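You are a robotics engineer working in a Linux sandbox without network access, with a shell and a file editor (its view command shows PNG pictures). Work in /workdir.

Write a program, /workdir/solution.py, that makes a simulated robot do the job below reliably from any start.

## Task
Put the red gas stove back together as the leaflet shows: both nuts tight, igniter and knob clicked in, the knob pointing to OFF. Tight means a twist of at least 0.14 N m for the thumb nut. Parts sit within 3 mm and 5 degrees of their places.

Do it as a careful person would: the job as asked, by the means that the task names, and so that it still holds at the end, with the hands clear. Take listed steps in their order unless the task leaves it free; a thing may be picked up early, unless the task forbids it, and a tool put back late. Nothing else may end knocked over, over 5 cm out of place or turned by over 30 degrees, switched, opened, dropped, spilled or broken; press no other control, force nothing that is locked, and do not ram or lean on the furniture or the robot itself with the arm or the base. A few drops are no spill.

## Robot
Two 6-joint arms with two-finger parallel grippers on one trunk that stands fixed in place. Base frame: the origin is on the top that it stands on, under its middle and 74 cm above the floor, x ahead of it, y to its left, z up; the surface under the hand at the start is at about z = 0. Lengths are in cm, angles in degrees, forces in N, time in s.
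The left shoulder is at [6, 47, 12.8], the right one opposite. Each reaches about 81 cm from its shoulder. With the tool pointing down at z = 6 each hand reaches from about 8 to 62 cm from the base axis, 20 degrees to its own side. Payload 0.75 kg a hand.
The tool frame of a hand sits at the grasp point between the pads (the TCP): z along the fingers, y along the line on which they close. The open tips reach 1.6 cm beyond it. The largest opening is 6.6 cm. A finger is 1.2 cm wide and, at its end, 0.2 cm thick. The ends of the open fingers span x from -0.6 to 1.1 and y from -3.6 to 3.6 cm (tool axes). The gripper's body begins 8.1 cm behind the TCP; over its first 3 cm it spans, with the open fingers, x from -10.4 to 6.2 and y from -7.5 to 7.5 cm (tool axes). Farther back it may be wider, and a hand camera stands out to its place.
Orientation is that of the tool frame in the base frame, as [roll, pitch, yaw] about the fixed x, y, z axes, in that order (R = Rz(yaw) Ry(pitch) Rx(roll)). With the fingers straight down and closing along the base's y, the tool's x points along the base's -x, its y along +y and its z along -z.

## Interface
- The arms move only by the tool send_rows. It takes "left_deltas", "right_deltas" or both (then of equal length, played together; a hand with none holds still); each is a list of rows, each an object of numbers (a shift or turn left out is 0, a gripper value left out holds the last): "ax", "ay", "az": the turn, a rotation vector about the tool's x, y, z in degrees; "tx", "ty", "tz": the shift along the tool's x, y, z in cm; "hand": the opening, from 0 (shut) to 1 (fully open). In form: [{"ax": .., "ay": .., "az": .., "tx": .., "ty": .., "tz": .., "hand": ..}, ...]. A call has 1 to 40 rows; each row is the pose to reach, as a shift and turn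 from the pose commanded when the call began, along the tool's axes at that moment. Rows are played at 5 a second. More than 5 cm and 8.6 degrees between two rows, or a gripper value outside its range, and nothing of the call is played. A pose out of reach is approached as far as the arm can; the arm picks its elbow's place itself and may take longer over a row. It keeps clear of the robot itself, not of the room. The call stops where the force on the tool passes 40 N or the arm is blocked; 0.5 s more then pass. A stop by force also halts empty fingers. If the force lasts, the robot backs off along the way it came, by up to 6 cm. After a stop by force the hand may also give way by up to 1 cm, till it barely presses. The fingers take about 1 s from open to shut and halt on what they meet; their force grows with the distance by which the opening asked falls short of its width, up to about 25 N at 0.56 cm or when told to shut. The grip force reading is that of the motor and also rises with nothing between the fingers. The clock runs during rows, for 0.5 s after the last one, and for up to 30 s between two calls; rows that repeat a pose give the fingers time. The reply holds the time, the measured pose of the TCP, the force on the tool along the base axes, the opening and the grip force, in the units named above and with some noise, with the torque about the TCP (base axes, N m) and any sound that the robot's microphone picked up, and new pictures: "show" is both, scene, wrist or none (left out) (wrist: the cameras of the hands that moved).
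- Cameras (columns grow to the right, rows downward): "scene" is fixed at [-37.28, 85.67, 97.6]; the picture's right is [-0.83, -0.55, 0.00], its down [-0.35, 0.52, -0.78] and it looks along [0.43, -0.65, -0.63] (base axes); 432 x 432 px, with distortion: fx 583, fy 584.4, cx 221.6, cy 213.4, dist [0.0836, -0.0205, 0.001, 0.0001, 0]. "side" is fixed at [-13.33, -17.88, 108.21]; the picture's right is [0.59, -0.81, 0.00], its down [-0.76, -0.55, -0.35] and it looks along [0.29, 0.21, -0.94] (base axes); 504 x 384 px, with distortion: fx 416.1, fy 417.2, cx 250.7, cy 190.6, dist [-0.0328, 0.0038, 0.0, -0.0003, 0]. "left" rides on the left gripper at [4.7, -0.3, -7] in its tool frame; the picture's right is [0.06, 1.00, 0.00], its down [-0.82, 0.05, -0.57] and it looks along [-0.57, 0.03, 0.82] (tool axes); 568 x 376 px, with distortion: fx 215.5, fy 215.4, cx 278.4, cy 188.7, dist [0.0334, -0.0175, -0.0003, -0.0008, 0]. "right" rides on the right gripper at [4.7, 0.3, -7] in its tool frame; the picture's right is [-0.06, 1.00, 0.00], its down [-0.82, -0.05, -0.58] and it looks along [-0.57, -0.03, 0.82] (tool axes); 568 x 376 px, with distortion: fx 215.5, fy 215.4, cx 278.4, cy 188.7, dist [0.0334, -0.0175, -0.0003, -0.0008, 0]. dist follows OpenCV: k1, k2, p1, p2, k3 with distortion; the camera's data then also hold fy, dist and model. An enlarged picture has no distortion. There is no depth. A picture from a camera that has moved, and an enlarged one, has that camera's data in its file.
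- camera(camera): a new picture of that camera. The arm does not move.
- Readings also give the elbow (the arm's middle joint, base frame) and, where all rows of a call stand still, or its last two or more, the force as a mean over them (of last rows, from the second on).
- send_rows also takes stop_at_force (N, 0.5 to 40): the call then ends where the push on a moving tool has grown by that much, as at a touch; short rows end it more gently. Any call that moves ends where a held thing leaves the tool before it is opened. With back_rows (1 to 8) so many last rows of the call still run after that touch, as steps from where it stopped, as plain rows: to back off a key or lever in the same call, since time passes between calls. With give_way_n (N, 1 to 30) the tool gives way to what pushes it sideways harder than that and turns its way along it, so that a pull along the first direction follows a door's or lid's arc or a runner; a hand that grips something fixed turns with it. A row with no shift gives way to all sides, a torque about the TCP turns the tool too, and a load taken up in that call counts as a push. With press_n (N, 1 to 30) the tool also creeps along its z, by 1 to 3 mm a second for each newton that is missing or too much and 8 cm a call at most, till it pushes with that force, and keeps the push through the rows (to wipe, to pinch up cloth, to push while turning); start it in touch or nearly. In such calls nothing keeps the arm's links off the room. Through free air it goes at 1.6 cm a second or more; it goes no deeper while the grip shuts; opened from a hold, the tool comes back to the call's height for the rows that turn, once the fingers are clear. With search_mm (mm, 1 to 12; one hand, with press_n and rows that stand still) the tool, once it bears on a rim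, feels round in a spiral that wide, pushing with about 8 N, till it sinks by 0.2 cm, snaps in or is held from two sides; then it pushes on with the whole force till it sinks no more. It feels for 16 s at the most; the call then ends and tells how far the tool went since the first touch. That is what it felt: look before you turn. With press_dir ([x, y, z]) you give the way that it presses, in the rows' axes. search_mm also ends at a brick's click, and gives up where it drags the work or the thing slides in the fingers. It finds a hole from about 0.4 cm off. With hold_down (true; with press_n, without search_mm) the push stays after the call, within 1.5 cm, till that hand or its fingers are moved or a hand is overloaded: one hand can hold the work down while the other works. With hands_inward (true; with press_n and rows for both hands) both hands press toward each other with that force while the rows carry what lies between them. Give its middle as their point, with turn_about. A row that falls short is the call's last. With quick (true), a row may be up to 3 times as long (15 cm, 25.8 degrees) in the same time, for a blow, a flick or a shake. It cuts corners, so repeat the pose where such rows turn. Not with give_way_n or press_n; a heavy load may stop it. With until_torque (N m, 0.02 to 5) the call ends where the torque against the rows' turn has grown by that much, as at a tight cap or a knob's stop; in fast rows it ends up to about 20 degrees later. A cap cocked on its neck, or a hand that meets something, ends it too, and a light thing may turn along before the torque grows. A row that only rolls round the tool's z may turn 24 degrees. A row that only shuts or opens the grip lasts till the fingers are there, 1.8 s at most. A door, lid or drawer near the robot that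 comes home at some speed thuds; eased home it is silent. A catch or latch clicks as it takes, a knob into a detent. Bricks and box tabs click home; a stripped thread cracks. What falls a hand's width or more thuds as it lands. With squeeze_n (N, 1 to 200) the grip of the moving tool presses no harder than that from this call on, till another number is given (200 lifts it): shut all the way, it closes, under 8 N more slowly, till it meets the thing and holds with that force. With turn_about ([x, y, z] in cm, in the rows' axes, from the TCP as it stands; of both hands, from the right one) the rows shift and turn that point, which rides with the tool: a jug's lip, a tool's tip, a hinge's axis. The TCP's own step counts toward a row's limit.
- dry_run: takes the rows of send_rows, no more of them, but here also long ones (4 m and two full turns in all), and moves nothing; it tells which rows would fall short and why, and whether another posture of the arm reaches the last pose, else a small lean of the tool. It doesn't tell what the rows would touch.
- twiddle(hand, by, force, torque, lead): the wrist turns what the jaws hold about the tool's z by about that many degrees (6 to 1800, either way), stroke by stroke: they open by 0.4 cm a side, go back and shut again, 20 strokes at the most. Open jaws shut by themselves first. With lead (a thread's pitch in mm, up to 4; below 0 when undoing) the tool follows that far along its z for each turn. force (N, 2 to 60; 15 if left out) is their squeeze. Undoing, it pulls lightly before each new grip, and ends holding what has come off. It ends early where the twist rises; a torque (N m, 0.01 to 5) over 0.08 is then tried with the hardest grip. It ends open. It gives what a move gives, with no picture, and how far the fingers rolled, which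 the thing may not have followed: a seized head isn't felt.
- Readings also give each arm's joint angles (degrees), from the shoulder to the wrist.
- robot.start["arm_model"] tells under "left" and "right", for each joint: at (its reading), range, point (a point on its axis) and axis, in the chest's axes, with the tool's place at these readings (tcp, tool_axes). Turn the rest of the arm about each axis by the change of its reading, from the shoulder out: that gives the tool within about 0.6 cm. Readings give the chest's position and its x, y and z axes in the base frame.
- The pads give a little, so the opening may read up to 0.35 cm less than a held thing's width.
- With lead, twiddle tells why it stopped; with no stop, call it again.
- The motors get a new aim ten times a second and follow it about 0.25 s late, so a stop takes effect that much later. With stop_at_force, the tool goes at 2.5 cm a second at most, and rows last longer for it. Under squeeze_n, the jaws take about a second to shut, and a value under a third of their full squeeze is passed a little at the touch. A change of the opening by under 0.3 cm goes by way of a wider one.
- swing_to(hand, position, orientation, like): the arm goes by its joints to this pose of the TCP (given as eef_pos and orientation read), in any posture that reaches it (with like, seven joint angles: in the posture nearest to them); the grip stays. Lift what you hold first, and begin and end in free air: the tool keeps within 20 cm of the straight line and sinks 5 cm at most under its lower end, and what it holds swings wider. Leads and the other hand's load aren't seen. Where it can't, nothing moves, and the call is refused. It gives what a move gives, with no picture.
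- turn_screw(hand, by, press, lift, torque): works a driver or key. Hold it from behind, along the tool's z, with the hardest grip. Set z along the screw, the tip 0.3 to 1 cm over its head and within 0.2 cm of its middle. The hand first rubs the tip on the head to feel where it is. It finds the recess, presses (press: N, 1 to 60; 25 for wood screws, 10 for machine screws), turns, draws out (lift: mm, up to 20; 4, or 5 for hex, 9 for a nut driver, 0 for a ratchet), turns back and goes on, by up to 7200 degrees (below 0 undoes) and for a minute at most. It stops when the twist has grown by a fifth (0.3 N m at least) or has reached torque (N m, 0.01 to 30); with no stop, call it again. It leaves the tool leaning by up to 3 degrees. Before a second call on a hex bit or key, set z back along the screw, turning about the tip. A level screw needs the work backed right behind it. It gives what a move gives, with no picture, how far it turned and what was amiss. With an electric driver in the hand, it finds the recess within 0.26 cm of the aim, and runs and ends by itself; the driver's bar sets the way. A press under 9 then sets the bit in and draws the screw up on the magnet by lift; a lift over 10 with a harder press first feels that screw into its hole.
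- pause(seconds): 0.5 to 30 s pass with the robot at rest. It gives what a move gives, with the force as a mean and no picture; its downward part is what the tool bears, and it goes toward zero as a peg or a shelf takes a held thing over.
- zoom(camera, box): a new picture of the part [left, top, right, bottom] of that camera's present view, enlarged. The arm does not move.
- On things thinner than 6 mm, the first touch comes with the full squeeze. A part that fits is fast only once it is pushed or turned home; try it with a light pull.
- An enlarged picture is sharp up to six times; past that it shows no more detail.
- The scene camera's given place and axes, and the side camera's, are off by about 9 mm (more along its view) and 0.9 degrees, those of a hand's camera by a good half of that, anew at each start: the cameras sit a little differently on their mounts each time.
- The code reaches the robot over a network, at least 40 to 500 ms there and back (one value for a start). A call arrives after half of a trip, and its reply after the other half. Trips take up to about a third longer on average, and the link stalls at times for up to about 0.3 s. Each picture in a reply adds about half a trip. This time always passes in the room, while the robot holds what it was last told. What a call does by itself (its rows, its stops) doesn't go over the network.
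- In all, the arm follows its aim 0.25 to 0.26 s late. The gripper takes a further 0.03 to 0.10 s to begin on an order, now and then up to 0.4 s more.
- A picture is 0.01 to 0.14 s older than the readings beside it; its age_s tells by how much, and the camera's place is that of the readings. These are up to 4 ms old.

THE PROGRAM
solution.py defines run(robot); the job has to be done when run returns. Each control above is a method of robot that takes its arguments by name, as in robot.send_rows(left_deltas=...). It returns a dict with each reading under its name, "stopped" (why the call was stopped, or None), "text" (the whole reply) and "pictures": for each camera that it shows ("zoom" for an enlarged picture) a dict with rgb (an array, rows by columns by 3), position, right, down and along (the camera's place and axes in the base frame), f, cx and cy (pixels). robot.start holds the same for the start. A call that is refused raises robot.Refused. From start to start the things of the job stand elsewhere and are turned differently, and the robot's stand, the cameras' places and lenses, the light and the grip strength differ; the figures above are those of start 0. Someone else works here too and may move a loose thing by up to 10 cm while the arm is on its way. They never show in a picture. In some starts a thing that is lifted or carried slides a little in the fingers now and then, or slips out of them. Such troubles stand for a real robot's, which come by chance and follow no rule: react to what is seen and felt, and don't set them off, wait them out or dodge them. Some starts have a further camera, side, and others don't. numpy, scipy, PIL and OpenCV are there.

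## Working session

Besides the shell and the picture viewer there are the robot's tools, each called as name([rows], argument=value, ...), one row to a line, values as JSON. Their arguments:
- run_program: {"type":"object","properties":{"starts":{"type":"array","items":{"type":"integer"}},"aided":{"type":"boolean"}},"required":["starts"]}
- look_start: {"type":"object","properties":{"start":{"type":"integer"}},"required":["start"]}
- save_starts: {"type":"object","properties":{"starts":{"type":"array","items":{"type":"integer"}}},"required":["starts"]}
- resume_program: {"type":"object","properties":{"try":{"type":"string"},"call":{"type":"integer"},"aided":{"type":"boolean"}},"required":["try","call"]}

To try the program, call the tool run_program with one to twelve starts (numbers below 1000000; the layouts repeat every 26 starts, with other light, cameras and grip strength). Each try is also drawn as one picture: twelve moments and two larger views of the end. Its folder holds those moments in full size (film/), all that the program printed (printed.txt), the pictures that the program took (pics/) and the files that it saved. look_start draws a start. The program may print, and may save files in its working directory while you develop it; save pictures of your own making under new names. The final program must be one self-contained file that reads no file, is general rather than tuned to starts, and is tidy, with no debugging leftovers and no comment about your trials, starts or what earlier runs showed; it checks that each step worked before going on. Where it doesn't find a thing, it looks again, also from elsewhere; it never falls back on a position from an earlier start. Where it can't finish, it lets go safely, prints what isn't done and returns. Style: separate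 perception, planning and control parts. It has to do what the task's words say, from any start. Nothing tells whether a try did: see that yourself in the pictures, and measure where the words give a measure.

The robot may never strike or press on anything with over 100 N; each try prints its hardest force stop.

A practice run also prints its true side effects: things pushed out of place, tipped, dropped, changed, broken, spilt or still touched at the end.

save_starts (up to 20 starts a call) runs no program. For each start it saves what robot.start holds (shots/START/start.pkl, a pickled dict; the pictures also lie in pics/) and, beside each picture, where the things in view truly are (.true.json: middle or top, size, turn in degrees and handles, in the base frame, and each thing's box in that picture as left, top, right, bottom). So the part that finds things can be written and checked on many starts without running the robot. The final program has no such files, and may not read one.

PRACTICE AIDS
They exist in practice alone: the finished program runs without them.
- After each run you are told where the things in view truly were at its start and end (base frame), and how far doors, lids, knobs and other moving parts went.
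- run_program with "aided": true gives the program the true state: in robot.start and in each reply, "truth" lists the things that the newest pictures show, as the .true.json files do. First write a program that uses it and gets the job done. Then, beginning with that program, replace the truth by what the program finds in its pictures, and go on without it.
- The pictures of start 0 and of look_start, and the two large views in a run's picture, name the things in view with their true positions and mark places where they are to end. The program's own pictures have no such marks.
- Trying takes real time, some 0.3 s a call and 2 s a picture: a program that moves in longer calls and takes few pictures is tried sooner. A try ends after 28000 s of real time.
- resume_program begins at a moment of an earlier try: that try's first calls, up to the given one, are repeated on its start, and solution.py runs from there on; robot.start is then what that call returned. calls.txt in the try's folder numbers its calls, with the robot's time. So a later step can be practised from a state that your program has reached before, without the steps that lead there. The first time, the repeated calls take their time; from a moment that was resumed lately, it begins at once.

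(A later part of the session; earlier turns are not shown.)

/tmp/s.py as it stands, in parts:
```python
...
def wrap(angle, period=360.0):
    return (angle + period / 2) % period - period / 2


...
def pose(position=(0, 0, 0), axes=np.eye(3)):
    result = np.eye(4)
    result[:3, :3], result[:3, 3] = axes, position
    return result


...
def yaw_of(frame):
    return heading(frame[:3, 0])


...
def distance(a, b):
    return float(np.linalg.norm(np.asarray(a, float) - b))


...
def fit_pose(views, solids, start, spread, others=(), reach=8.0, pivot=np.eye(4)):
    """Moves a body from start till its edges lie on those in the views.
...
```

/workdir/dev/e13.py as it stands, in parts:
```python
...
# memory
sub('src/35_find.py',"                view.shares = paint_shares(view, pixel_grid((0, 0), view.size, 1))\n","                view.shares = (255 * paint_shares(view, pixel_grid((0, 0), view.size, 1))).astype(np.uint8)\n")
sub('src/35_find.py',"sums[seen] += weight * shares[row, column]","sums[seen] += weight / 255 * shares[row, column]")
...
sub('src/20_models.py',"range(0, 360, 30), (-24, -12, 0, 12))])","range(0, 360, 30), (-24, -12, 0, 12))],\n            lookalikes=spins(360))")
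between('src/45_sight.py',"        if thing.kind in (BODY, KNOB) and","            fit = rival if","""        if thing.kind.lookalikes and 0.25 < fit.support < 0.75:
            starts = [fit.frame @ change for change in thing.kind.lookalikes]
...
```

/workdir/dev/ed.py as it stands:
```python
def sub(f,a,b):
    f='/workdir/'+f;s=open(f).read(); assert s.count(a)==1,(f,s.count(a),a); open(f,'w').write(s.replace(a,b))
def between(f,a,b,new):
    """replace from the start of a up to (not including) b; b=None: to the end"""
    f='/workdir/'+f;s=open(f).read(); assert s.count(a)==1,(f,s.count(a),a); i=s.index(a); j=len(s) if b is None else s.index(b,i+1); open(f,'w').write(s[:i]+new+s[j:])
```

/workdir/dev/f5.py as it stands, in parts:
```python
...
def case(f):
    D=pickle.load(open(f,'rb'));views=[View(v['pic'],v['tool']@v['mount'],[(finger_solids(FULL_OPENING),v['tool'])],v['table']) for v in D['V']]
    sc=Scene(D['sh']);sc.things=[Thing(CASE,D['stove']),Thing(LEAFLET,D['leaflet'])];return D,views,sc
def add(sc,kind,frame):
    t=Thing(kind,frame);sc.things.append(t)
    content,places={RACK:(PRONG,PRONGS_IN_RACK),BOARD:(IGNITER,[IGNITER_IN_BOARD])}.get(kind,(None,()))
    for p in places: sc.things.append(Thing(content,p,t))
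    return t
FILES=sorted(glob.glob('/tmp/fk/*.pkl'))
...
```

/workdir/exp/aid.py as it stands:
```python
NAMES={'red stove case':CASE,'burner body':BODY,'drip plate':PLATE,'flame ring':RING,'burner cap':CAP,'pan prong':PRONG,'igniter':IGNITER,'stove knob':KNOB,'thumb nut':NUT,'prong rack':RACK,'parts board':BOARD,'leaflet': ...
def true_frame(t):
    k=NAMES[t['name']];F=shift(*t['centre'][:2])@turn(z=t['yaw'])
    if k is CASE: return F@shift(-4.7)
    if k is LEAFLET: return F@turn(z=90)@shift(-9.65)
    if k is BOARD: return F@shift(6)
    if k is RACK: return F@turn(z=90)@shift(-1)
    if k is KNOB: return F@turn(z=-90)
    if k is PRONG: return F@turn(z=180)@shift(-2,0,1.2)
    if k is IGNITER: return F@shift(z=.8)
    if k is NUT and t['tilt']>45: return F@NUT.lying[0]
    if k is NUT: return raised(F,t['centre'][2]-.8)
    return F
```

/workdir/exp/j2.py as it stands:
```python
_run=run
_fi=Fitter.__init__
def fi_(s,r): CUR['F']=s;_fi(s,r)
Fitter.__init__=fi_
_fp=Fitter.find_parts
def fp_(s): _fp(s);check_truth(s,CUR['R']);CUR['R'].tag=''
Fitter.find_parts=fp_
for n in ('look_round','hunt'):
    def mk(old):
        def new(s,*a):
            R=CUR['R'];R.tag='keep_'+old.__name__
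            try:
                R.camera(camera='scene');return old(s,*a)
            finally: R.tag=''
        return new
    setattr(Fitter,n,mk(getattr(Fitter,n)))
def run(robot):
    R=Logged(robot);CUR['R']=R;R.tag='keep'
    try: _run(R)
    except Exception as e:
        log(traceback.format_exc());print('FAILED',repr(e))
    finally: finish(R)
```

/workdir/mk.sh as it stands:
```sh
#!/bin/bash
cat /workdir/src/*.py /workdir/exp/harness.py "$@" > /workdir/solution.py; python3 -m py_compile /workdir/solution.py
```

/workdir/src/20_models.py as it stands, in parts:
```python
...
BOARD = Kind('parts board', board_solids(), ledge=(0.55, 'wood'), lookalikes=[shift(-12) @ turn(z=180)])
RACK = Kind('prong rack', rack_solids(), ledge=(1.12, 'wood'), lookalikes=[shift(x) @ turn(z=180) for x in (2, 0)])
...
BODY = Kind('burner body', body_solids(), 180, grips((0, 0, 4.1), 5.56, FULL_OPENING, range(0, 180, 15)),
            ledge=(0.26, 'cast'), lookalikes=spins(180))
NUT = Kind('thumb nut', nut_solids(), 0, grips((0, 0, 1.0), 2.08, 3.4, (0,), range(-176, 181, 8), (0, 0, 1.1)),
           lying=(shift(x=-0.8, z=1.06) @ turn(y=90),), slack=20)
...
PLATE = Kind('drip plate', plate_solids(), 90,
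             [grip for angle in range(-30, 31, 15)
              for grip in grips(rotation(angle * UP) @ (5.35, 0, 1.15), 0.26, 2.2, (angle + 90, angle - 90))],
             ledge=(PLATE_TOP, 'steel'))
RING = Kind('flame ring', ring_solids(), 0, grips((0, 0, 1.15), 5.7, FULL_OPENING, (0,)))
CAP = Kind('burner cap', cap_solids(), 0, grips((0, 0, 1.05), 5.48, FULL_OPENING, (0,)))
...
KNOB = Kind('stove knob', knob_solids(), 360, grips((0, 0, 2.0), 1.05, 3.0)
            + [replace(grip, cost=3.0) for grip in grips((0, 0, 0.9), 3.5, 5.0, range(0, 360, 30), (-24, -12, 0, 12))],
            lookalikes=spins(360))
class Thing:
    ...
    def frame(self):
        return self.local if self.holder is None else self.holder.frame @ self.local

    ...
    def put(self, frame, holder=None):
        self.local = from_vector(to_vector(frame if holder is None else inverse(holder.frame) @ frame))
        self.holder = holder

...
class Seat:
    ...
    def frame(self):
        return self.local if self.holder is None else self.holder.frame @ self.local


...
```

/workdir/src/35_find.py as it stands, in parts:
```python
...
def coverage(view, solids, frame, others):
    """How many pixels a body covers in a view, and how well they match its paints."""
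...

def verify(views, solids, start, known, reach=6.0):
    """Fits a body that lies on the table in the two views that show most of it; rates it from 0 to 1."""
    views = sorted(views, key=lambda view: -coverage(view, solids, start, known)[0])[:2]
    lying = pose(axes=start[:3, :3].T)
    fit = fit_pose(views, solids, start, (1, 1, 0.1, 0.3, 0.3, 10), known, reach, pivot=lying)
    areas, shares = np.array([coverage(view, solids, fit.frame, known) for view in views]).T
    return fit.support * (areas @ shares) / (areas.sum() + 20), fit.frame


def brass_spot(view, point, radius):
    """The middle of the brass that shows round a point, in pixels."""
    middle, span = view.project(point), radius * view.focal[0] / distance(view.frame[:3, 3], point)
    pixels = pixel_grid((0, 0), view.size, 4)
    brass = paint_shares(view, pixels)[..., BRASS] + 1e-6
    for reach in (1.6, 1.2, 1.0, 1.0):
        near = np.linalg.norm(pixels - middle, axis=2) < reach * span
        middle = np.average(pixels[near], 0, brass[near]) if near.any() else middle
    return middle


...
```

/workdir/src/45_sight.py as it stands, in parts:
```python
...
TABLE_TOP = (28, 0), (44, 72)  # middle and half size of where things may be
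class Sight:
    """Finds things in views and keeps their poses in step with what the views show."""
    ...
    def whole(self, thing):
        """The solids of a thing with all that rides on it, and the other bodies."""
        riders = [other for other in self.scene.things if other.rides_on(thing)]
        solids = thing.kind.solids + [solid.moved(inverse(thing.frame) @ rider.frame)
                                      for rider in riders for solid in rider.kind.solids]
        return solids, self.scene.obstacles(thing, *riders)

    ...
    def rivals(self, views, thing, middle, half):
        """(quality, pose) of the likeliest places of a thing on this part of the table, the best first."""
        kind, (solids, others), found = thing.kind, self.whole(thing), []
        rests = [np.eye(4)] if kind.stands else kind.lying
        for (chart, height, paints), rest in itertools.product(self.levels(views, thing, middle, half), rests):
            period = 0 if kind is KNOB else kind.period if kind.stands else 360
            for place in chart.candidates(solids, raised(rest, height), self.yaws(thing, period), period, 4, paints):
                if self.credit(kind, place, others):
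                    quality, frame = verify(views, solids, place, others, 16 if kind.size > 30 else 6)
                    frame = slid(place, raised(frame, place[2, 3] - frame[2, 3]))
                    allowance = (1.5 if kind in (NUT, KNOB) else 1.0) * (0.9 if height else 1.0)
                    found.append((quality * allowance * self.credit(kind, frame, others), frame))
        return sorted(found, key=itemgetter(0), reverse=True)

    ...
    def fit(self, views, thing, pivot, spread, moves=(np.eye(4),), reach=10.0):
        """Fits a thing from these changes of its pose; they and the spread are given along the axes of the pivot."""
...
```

```bash
cd /workdir/dev; cat > f6.py <<'E'
from f5 import *
for f in FILES[int(sys.argv[1])::2]:
    D,views,sc=case(f);S=Sight(sc);true=dict(D['true']);add(sc,PLATE,true['drip plate']);out=f[-16:-4]
    for kind in (RACK,BOARD):
        t=add(sc,kind,true[kind.name]);solids,others=S.whole(t);out+=' | '+kind.name.split()[-1]
        for ch in (np.eye(4),kind.lookalikes[0]):
            st=t.frame@ch;order=sorted(range(len(views)),key=lambda n:-coverage(views[n],solids,st,others)[0])[:3];q=[]
            for n in order:
                v=views[n];fit=fit_pose([v],solids,st,(1,1,.1,.3,.3,10),others,6);a,s=coverage(v,solids,fit.frame,others);q.append(fit.support*s)
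                if ch[0,0]>0: out+=' v%d %.1f'%(n,distance(fit.frame[:3,3],st[:3,3]))
            out+=' ['+' '.join('%2.0f'%(100*x) for x in q)+']'
    print(out,flush=True)
E
export OMP_NUM_THREADS=1; (timeout 560 python3 f6.py 0 > /tmp/a0.txt 2>&1 & timeout 560 python3 f6.py 1 > /tmp/a1.txt 2>&1; wait); cat /tmp/a0.txt /tmp/a1.txt | sort | cut -c5-
```

```text
start167 | rack v4 0.4 v7 0.3 v5 0.2 [41 47 36] [33 27 32] | board v14 0.0 v6 0.0 v4 0.2 [52 73 66] [21 42 48]
start168 | rack v4 0.1 v7 0.1 v15 0.1 [47 46 40] [45 30 27] | board v14 0.1 v7 0.1 v4 0.2 [58 59 55] [24 36 18]
start178 | rack v4 0.4 v7 0.4 v6 0.5 [42 48 40] [34 32 39] | board v7 0.4 v14 0.1 v4 0.4 [51 67 61] [28 32 23]
start181 | rack v7 0.5 v4 0.3 v15 0.2 [58 57 67] [45 46 47] | board v14 0.1 v13 0.1 v6 0.2 [50 43 52] [27 10 33]
start183 | rack v12 0.2 v15 0.2 v4 0.3 [62 59 50] [38 44 46] | board v15 0.1 v12 0.2 v7 0.3 [86 56 48] [22 13 32]
start185 | rack v7 0.2 v4 0.1 v10 0.4 [54 57 55] [25 40 26] | board v14 0.2 v4 0.1 v6 0.2 [68 51 61] [32 28 43]
start188 | rack v15 0.3 v12 0.3 v7 0.2 [47 51 51] [30 24 28] | board v14 0.3 v4 0.2 v6 0.2 [70 59 67] [41 26 42]
start191 | rack v7 0.5 v10 0.3 v4 0.4 [13 46 51] [13 29 42] | board v14 0.2 v9 0.3 v6 1.5 [62 50 64] [30 18  6]
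start208 | rack v4 0.1 v7 0.1 v10 0.3 [51 52 47] [39 14 26] | board v14 0.2 v9 0.1 v6 0.1 [71 37 68] [55 17 41]
start210 | rack v4 0.2 v7 0.8 v6 0.6 [49 51 46] [38 34 38] | board v14 0.1 v4 0.2 v6 0.5 [84 58 62] [30 30 37]
start212 | rack v7 0.8 v4 1.0 v8 0.3 [17 44 49] [14 30 19] | board v14 0.2 v6 1.2 v5 0.9 [74 60 64] [47  2 39]
start213 | rack v7 0.5 v4 0.2 v8 0.3 [57 52 53] [33 31 32] | board v14 0.1 v6 0.3 v4 0.1 [79 68 59] [44 35 40]
start215 | rack v12 0.2 v15 0.3 v10 0.3 [47 49 50] [27 17 39] | board v9 0.4 v15 0.4 v4 0.4 [83 94 63] [31 25 38]
start216 | rack v7 1.1 v4 0.3 v5 0.4 [51 44 44] [28 33 26] | board v14 0.0 v7 1.0 v4 0.3 [58 65 55] [34 71 29]
start218 | rack v15 0.2 v9 0.1 v10 0.2 [48 40 41] [33 16 22] | board v14 0.2 v6 0.3 v4 0.1 [92 65 65] [40 31 46]
start221 | rack v7 0.4 v4 0.2 v8 0.1 [47 47 53] [25 33 26] | board v4 0.1 v7 0.3 v5 0.2 [62 58 61] [29 57 39]
start222 | rack v4 0.3 v7 0.7 v6 0.5 [47 42 45] [33 19 25] | board v4 0.2 v7 0.6 v6 0.5 [49 56 57] [24 68 41]
start223 | rack v7 0.6 v4 0.3 v12 0.2 [53 55 55] [32 49 31] | board v14 0.2 v4 0.2 v7 0.5 [61 55 53] [43 32 54]
start224 | rack v7 0.5 v4 0.1 v8 0.2 [52 56 53] [29 38 29] | board v14 0.1 v13 0.1 v6 0.2 [60 44 53] [34 12 28]
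start225 | rack v7 0.2 v4 0.3 v5 0.2 [47 51 44] [26 43 27] | board v14 0.2 v4 0.3 v7 0.2 [62 43 50] [32 24 54]
start226 | rack v7 0.4 v4 0.3 v8 0.2 [51 48 54] [33 41 23] | board v14 0.1 v4 0.2 v6 0.3 [85 60 66] [32 23 42]
start227 | rack v7 0.2 v4 0.2 v8 0.3 [42 45 55] [22 36 27] | board v14 0.2 v6 0.2 v4 0.1 [78 68 66] [38 42 42]
start228 | rack v4 0.1 v7 0.4 v8 0.1 [39 41 46] [32 23 13] | board v7 0.4 v14 0.1 v5 0.2 [57 82 60] [35 39 22]
start229 | rack v4 0.0 v7 0.3 v5 0.2 [45 56 44] [39 40 26] | board v14 0.0 v6 0.2 v4 0.0 [69 63 63] [23 38 44]
start231 | rack v12 0.0 v7 1.0 v8 0.3 [47 68 41] [27 41 17] | board v14 0.1 v6 0.5 v5 0.3 [63 59 56] [41 30 32]
start232 | rack v12 0.2 v4 0.6 v7 0.7 [57 46 54] [30 28 28] | board v14 0.4 v7 0.5 v6 0.4 [52 53 60] [32 56 33]
start233 | rack v7 0.5 v4 0.3 v8 0.2 [58 63 54] [44 51 19] | board v14 0.1 v6 0.2 v13 0.2 [64 58 70] [32 36 36]
start234 | rack v7 0.1 v4 0.3 v10 0.2 [52 58 41] [26 17 48] | board v14 0.2 v9 0.1 v6 0.1 [63 67 58] [43 21 34]
start235 | rack v12 0.2 v15 0.2 v4 0.3 [63 55 53] [35 41 47] | board v15 0.1 v7 0.2 v12 0.3 [69 49 64] [21 31 16]
start236 | rack v4 0.2 v7 0.9 v8 0.2 [50 56 64] [41 38 24] | board v14 0.1 v4 0.0 v6 0.6 [65 60 59] [29 31 37]
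start237 | rack v7 0.1 v4 0.1 v5 0.2 [48 58 51] [23 41 32] | board v14 0.2 v4 0.1 v6 0.1 [50 42 51] [25 26 39]
start238 | rack v7 0.6 v4 0.9 v8 0.3 [17 41 47] [12 25 21] | board v14 0.3 v6 1.0 v5 0.8 [71 65 64] [48 34 38]
start239 | rack v4 0.3 v7 0.5 v5 0.4 [50 56 39] [28 35 20] | board v14 0.1 v6 0.4 v4 0.2 [75 60 57] [42 34 37]
start240 | rack v15 0.3 v12 0.3 v7 0.3 [41 40 42] [25 15 23] | board v14 0.3 v4 0.2 v7 0.2 [66 51 60] [42 26 77]
start241 | rack v12 0.3 v15 0.3 v7 0.8 [42 45 40] [23 36 20] | board v14 0.3 v4 0.3 v7 0.5 [56 59 56] [55 37 19]
start242 | rack v7 1.0 v4 0.3 v8 0.1 [52 49 47] [30 33 18] | board v14 0.0 v7 0.9 v4 0.2 [55 53 53] [43 59 31]
start243 | rack v7 0.8 v4 0.6 v8 0.2 [15 58 45] [19 52 20] | board v14 0.2 v10 0.3 v9 0.4 [59 47 57] [39 19 30]
start244 | rack v15 0.2 v9 0.2 v10 0.3 [56 42 49] [35 17  9] | board v14 0.1 v6 0.4 v4 0.1 [63 49 51] [28 21 35]
```

```bash
cd /workdir/dev; python3 - <<'E'
from ed import *
between('src/35_find.py','def verify(','def brass_spot(','''def verify(views, solids, start, known, size):
    """Fits a body that lies on the table in the views that show most of it; rates it from 0 to 1.

    A middle-sized one is fitted in each view by itself, as the views may disagree a little on its place.
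    """
    views = sorted(views, key=lambda view: -coverage(view, solids, start, known)[0])
    lying, rated, area = pose(axes=start[:3, :3].T), [], 20
    for group in [[view] for view in views[:3]] if 10 < size < 30 else [views[:2]]:
        fit = fit_pose(group, solids, start, (1, 1, 0.1, 0.3, 0.3, 10), known, 16 if size > 30 else 6, pivot=lying)
        areas, shares = np.array([coverage(view, solids, fit.frame, known) for view in group]).T
        rated.append((fit.support * (areas @ shares), fit.frame))
        area += areas.sum()
    return sum(merit for merit, _ in rated) / area, max(rated, key=itemgetter(0))[1]


''')
sub('src/45_sight.py','verify(views, solids, place, others, 16 if kind.size > 30 else 6)','verify(views, solids, place, others, kind.size)')
E
sed -n '/^def verify/,/^def brass_spot/p' ../src/35_find.py; cat > f7.py <<'E'
from f5 import *
import time
for f in FILES[::-1][int(sys.argv[1])::2]:
    t0=time.time();D,views,sc=case(f);S=Sight(sc);out=f[-12:-4]
    for kind in (PLATE,RACK,BOARD,BODY,RING,CAP,KNOB,NUT,NUT):
        t=add(sc,kind,np.eye(4));r=S.rivals(views,t,*TABLE_TOP);T=[x for n,x in D['true'] if n==kind.name]
        ok=lambda fr:any(distance(x[:2,3],fr[:2,3])<2.5 and (kind is KNOB or abs(wrap(yaw_of(x)-yaw_of(fr),kind.period or 1e-3))<15) for x in T)
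        good=max([q for q,fr in r if ok(fr)] or [0]);bad=max([q for q,fr in r if not ok(fr)] or [0]);t.put(r[0][1])
        out+=' %s %2.0f/%2.0f%s'%(kind.name.split()[-1],100*good,100*bad,'!!' if bad>good else '! ' if bad>.8*good else '  ')
    print(out,'%.0fs'%(time.time()-t0),flush=True)
E
export OMP_NUM_THREADS=1; (timeout 570 python3 f7.py 0 > /tmp/a0.txt 2>&1 & timeout 570 python3 f7.py 1 > /tmp/a1.txt 2>&1; wait); cat /tmp/a0.txt /tmp/a1.txt | sort | cut -c6-
```

```text
def verify(views, solids, start, known, size):
    """Fits a body that lies on the table in the views that show most of it; rates it from 0 to 1.

    A middle-sized one is fitted in each view by itself, as the views may disagree a little on its place.
    """
    views = sorted(views, key=lambda view: -coverage(view, solids, start, known)[0])
    lying, rated, area = pose(axes=start[:3, :3].T), [], 20
    for group in [[view] for view in views[:3]] if 10 < size < 30 else [views[:2]]:
        fit = fit_pose(group, solids, start, (1, 1, 0.1, 0.3, 0.3, 10), known, 16 if size > 30 else 6, pivot=lying)
        areas, shares = np.array([coverage(view, solids, fit.frame, known) for view in group]).T
        rated.append((fit.support * (areas @ shares), fit.frame))
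        area += areas.sum()
    return sum(merit for merit, _ in rated) / area, max(rated, key=itemgetter(0))[1]


def brass_spot(view, point, radius):
212 plate 67/14   rack 46/25   board 67/39   body 75/23   ring 84/ 8   cap 68/ 7   knob 35/ 0   nut 98/ 1   nut 19/ 1   34s
213 plate 63/24   rack 53/31   board 72/40   body 53/27   ring 44/ 3   cap 85/ 7   knob 56/ 0   nut 109/ 0   nut 108/ 0   36s
215 plate 76/24   rack 49/17   board 80/30   body 53/33   ring 76/ 2   cap 42/14   knob 51/ 1   nut 102/ 0   nut 24/ 0   36s
216 plate 64/15   rack 47/29   board 59/53!  body 63/22   ring 84/ 2   cap 46/ 7   knob 26/ 1   nut 87/ 0   nut 23/ 0   33s
218 plate 74/24   rack  0/ 7!! board  0/12!! body 76/23   ring 68/ 2   cap 65/19   knob 56/ 1   nut 101/14   nut 100/14   35s
221 plate 76/24   rack 47/29   board 61/40   body 61/26   ring 82/ 2   cap 76/11   knob 61/ 3   nut 105/ 0   nut 88/ 0   34s
222 plate 77/20   rack 45/27   board 53/43!  body 46/25   ring 87/ 3   cap 73/14   knob 60/ 1   nut 116/ 0   nut 52/ 0   38s
223 plate 64/20   rack 41/32   board 56/42   body 62/11   ring 65/ 2   cap 71/ 7   knob 27/ 8   nut 104/ 0   nut 94/ 0   37s
224 plate 77/27   rack 25/32!! board 54/32   body 46/30   ring 73/ 3   cap 56/ 0   knob  0/ 0   nut 106/ 2   nut 60/ 2   40s
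225 plate 78/23   rack 48/33   board 55/31   body 51/27   ring 84/ 3   cap 43/ 5   knob 38/ 0   nut 95/ 1   nut 47/ 1   39s
226 plate 58/12   rack 50/34   board 73/50   body 79/17   ring 75/ 3   cap 43/15   knob 70/ 4   nut 97/ 0   nut 87/ 0   38s
227 plate 77/25   rack 45/28   board 72/40   body 69/23   ring 82/ 3   cap 75/ 7   knob 74/ 0   nut 111/ 0   nut 88/ 0   42s
228 plate 71/26   rack 40/25   board 65/32   body 62/24   ring 79/ 4   cap 74/ 0   knob 37/ 1   nut 82/ 0   nut 43/ 0   40s
229 plate 80/26   rack 49/ 9   board 66/33   body 68/23   ring 90/ 3   cap 88/ 8   knob 60/ 1   nut 92/ 0   nut 89/ 2   40s
231 plate 56/ 9   rack 53/25   board 61/38   body 75/23   ring 77/ 2   cap 53/ 8   knob 31/ 1   nut 90/ 0   nut 77/ 0   39s
232 plate 80/22   rack 53/29   board 54/38   body 67/17   ring 83/ 2   cap 50/ 0   knob 26/ 0   nut 89/ 0   nut 50/ 0   37s
233 plate 79/23   rack 59/41   board 61/35   body 51/ 9   ring 83/ 1   cap 43/ 8   knob 73/ 1   nut 90/ 0   nut 57/ 0   39s
234 plate 75/29   rack 51/30   board 63/35   body 64/20   ring 78/ 3   cap 90/ 5   knob 49/ 0   nut 94/ 0   nut 38/ 0   41s
235 plate 77/21   rack 59/40   board 61/23   body 51/12   ring 74/ 2   cap 85/ 9   knob 38/ 0   nut 98/ 0   nut 68/ 0   41s
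236 plate 74/24   rack 55/37   board 63/32   body 73/ 9   ring 77/ 2   cap 46/ 8   knob 80/ 0   nut 74/ 0   nut 37/ 0   39s
237 plate 82/22   rack 52/31   board 49/29   body 64/21   ring 81/ 4   cap 64/12   knob 69/ 1   nut 94/ 0   nut 72/ 0   41s
238 plate 74/11   rack 44/21   board 68/43   body 74/21   ring 82/ 8   cap 68/14   knob 55/ 2   nut 96/ 1   nut 37/ 1   39s
239 plate 66/25   rack 49/22   board 67/38   body 61/27   ring 40/ 4   cap 84/ 7   knob 59/ 0   nut 98/ 0   nut 84/ 0   42s
240 plate 77/22   rack 40/20   board 62/47   body 67/19   ring 63/ 4   cap 74/ 9   knob 68/ 1   nut 98/ 1   nut 93/ 1   39s
241 plate 79/25   rack 42/16   board 64/37   body 47/26   ring 82/ 3   cap 62/11   knob 41/ 0   nut 98/ 0   nut 56/ 0   39s
242 plate 81/16   rack 54/29   board 54/45!  body 64/21   ring 86/ 2   cap 51/11   knob 20/ 1   nut 65/ 0   nut 30/ 0   39s
243 plate 78/22   rack 55/36   board 55/30   body 64/27   ring 83/ 5   cap 46/11   knob 54/ 0   nut 91/ 0   nut 42/ 0   38s
244 plate 76/26   rack 30/11   board 59/29   body 75/21   ring 37/ 1   cap 45/ 6   knob 42/ 0   nut 93/ 0   nut 84/ 0   41s
```

```bash
cd /workdir; grep -n "rivals\|hunt" runs/024_start218/dev.txt | head -12 | cut -c1-200; echo; grep -n "rivals\|hunt" runs/026_start224/dev.txt | head -14 | cut -c1-200; cd dev; cat > f8.py <<'E'
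from f5 import *
for key in sys.argv[1:]:
    f=[x for x in FILES if key in x][0];D,views,sc=case(f);S=Sight(sc);print(key,[v.table.round(2) for v in views[::4]])
    for kind in (PLATE,RACK,BOARD):
        t=add(sc,kind,np.eye(4));r=S.rivals(views,t,*TABLE_TOP);T=[x for n,x in D['true'] if n==kind.name]
        print(kind.name,'true',T[0][:2,3].round(0),round(yaw_of(T[0])),[('%.2f'%q,fr[:2,3].round(0).tolist(),round(yaw_of(fr))) for q,fr in r]);t.put(T[0])
E
python3 f8.py 218 224
```

```text
1:  10    26   rivals stove 8 0.23(24,7,0.0,y-180,t0) 0.09(16,5,0.0,y1,t0) 0.05(16,7,0.0,y-93,t0)
2:  10    26   rivals leaflet 8 0.25(42,3,0.0,y4,t0) 0.16(45,-8,0.0,y12,t0) 0.15(40,15,0.0,y0,t0)
13:  20    81   rivals leaflet 16 0.58(42,7,0.0,y4,t0) 0.58(43,-4,0.0,y4,t0) 0.49(44,-14,0.0,y5,t0)
14:  20    81   rivals plate 16 0.72(25,35,0.0,y68,t0) 0.20(25,35,0.0,y17,t0) 0.04(30,47,0.0,y70,t0)
15:  20    81   rivals rack 16 0.06(21,-22,0.0,y175,t0) 0.03(19,-25,0.0,y172,t0) 0.02(18,-21,0.0,y-19,t0)
16:  21    81 hunt rack
17:  27   119   rivals rack 6 0.42(31,-13,0.0,y3,t0) 0.23(33,-13,0.0,y-177,t0) 0.03(17,-19,0.0,y-5,t0)
18:  27   119   rivals board 16 0.76(19,-28,0.0,y-96,t0) 0.37(18,-31,0.0,y-95,t0) 0.35(20,-16,0.0,y84,t0)
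19:  27   119   rivals body 16 0.79(17,62,0.0,y7,t0) 0.22(55,-12,0.0,y97,t0) 0.21(17,62,0.0,y156,t0)
20:  27   119   rivals ring 16 0.40(5,27,0.0,y0,t0) 0.01(23,-40,0.0,y-0,t0) 0.01(9,29,0.0,y-0,t0)
21:  27   119   rivals cap 16 0.65(10,-12,0.0,y-0,t0) 0.18(33,-26,0.0,y-0,t0) 0.12(33,-26,0.0,y-0,t0)
22:  27   119   rivals knob 16 0.56(34,-26,0.0,y45,t0) 0.32(34,-26,0.0,y-143,t0) 0.27(33,-26,0.0,y-30,t0)

1:  10    24   rivals stove 8 0.26(37,17,0.0,y-87,t0) 0.03(37,8,0.0,y97,t0) 0.03(27,10,0.0,y-52,t0)
2:  10    24   rivals leaflet 8 0.49(57,9,0.0,y0,t0) 0.29(60,-7,0.0,y12,t0) 0.26(53,6,0.0,y18,t0)
13:  21    78   rivals leaflet 16 0.35(53,10,0.0,y-1,t0) 0.20(53,21,0.0,y-0,t0) 0.20(53,-10,0.0,y-5,t0)
14:  21    78   rivals plate 16 0.75(41,39,0.0,y0,t0) 0.26(41,39,0.0,y52,t0) 0.04(26,39,0.0,y79,t0)
15:  21    78   rivals rack 16 0.40(41,-23,0.0,y2,t0) 0.25(42,-23,0.0,y-177,t0) 0.04(22,-18,0.0,y-21,t0)
16:  21    78   rivals board 16 0.54(19,-24,0.0,y-111,t0) 0.25(18,-27,0.0,y-110,t0) 0.24(23,-12,0.0,y69,t0)
17:  21    78   rivals body 16 0.31(18,36,0.0,y31,t0) 0.27(18,36,0.0,y172,t0) 0.26(18,36,0.0,y62,t0)
18:  21    78   rivals ring 16 0.73(42,56,0.0,y0,t0) 0.05(42,53,0.0,y0,t0) 0.03(38,54,0.0,y-0,t0)
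19:  21    78   rivals cap 16 0.56(8,-5,0.0,y0,t0) 0.16(10,-4,0.0,y0,t0) 0.16(9,-3,0.0,y0,t0)
20:  21    78   rivals knob 16 
21:  22    78 hunt knob
22:  28   126   rivals knob 6 0.30(11,5,0.0,y176,t0) 0.21(11,5,0.0,y-2,t0) 0.19(11,5,0.0,y119,t0)
23:  28   126   rivals nut 16 1.06(48,-8,0.0,y0,t0) 0.56(59,-17,0.0,y0,t0) 0.10(19,-22,0.6,y0,t0)
24:  28   126   rivals nut 16 0.56(59,-17,0.0,y0,t0) 0.10(19,-22,0.6,y0,t0) 0.02(57,-15,0.0,y-0,t0)
218 [array([ 4.85, -0.14, -0.03]), array([ 4.85, -0.11, -0.01]), array([ 4.85, -0.14, -0.03]), array([ 4.85, -0.11, -0.01])]
drip plate true [25. 35.] -22 [('0.74', [25.0, 35.0], 68), ('0.24', [25.0, 35.0], 18), ('0.04', [30.0, 47.0], 68), ('0.04', [38.0, 32.0], -1)]
prong rack true [ 31. -13.] 4 [('0.07', [22.0, -22.0], 175), ('0.03', [19.0, -22.0], -14), ('0.02', [19.0, -25.0], 173), ('0.01', [18.0, -22.0], 17)]
parts board true [ 19. -28.] -95 [('0.79', [19.0, -28.0], -95), ('0.41', [18.0, -31.0], -95), ('0.37', [20.0, -16.0], 85), ('0.15', [21.0, -14.0], 79)]
224 [array([ 5.12, -0.12, -0.05]), array([ 5.2 , -0.14, -0.06]), array([ 5.12, -0.12, -0.05]), array([ 5.2 , -0.14, -0.06])]
drip plate true [41. 39.] -90 [('0.77', [41.0, 39.0], 0), ('0.27', [41.0, 39.0], 53), ('0.10', [27.0, 40.0], 81), ('0.04', [39.0, 53.0], 9)]
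prong rack true [ 40. -23.] 3 [('0.32', [43.0, -23.0], -177), ('0.25', [40.0, -23.0], 2), ('0.04', [22.0, -18.0], -20), ('0.01', [21.0, -19.0], 159)]
parts board true [ 19. -24.] -110 [('0.54', [19.0, -24.0], -111), ('0.32', [18.0, -26.0], -110), ('0.26', [23.0, -12.0], 69), ('0.16', [24.0, -9.0], 70)]
```

```bash
cd /workdir; rm -rf src_ctx13; cp -r src src_ctx13; ./mk.sh exp/aid.py exp/watch.py exp/j2.py && wc -l solution.py; awk 'length>120{print FILENAME":"FNR": "length}' src/*.py
```

```text
2562 solution.py
src/60_plans.py:72: 123
src/60_plans.py:104: 121
src/60_plans.py:171: 123
src/60_plans.py:219: 124
src/60_plans.py:253: 121
src/80_skills.py:109: 121
```

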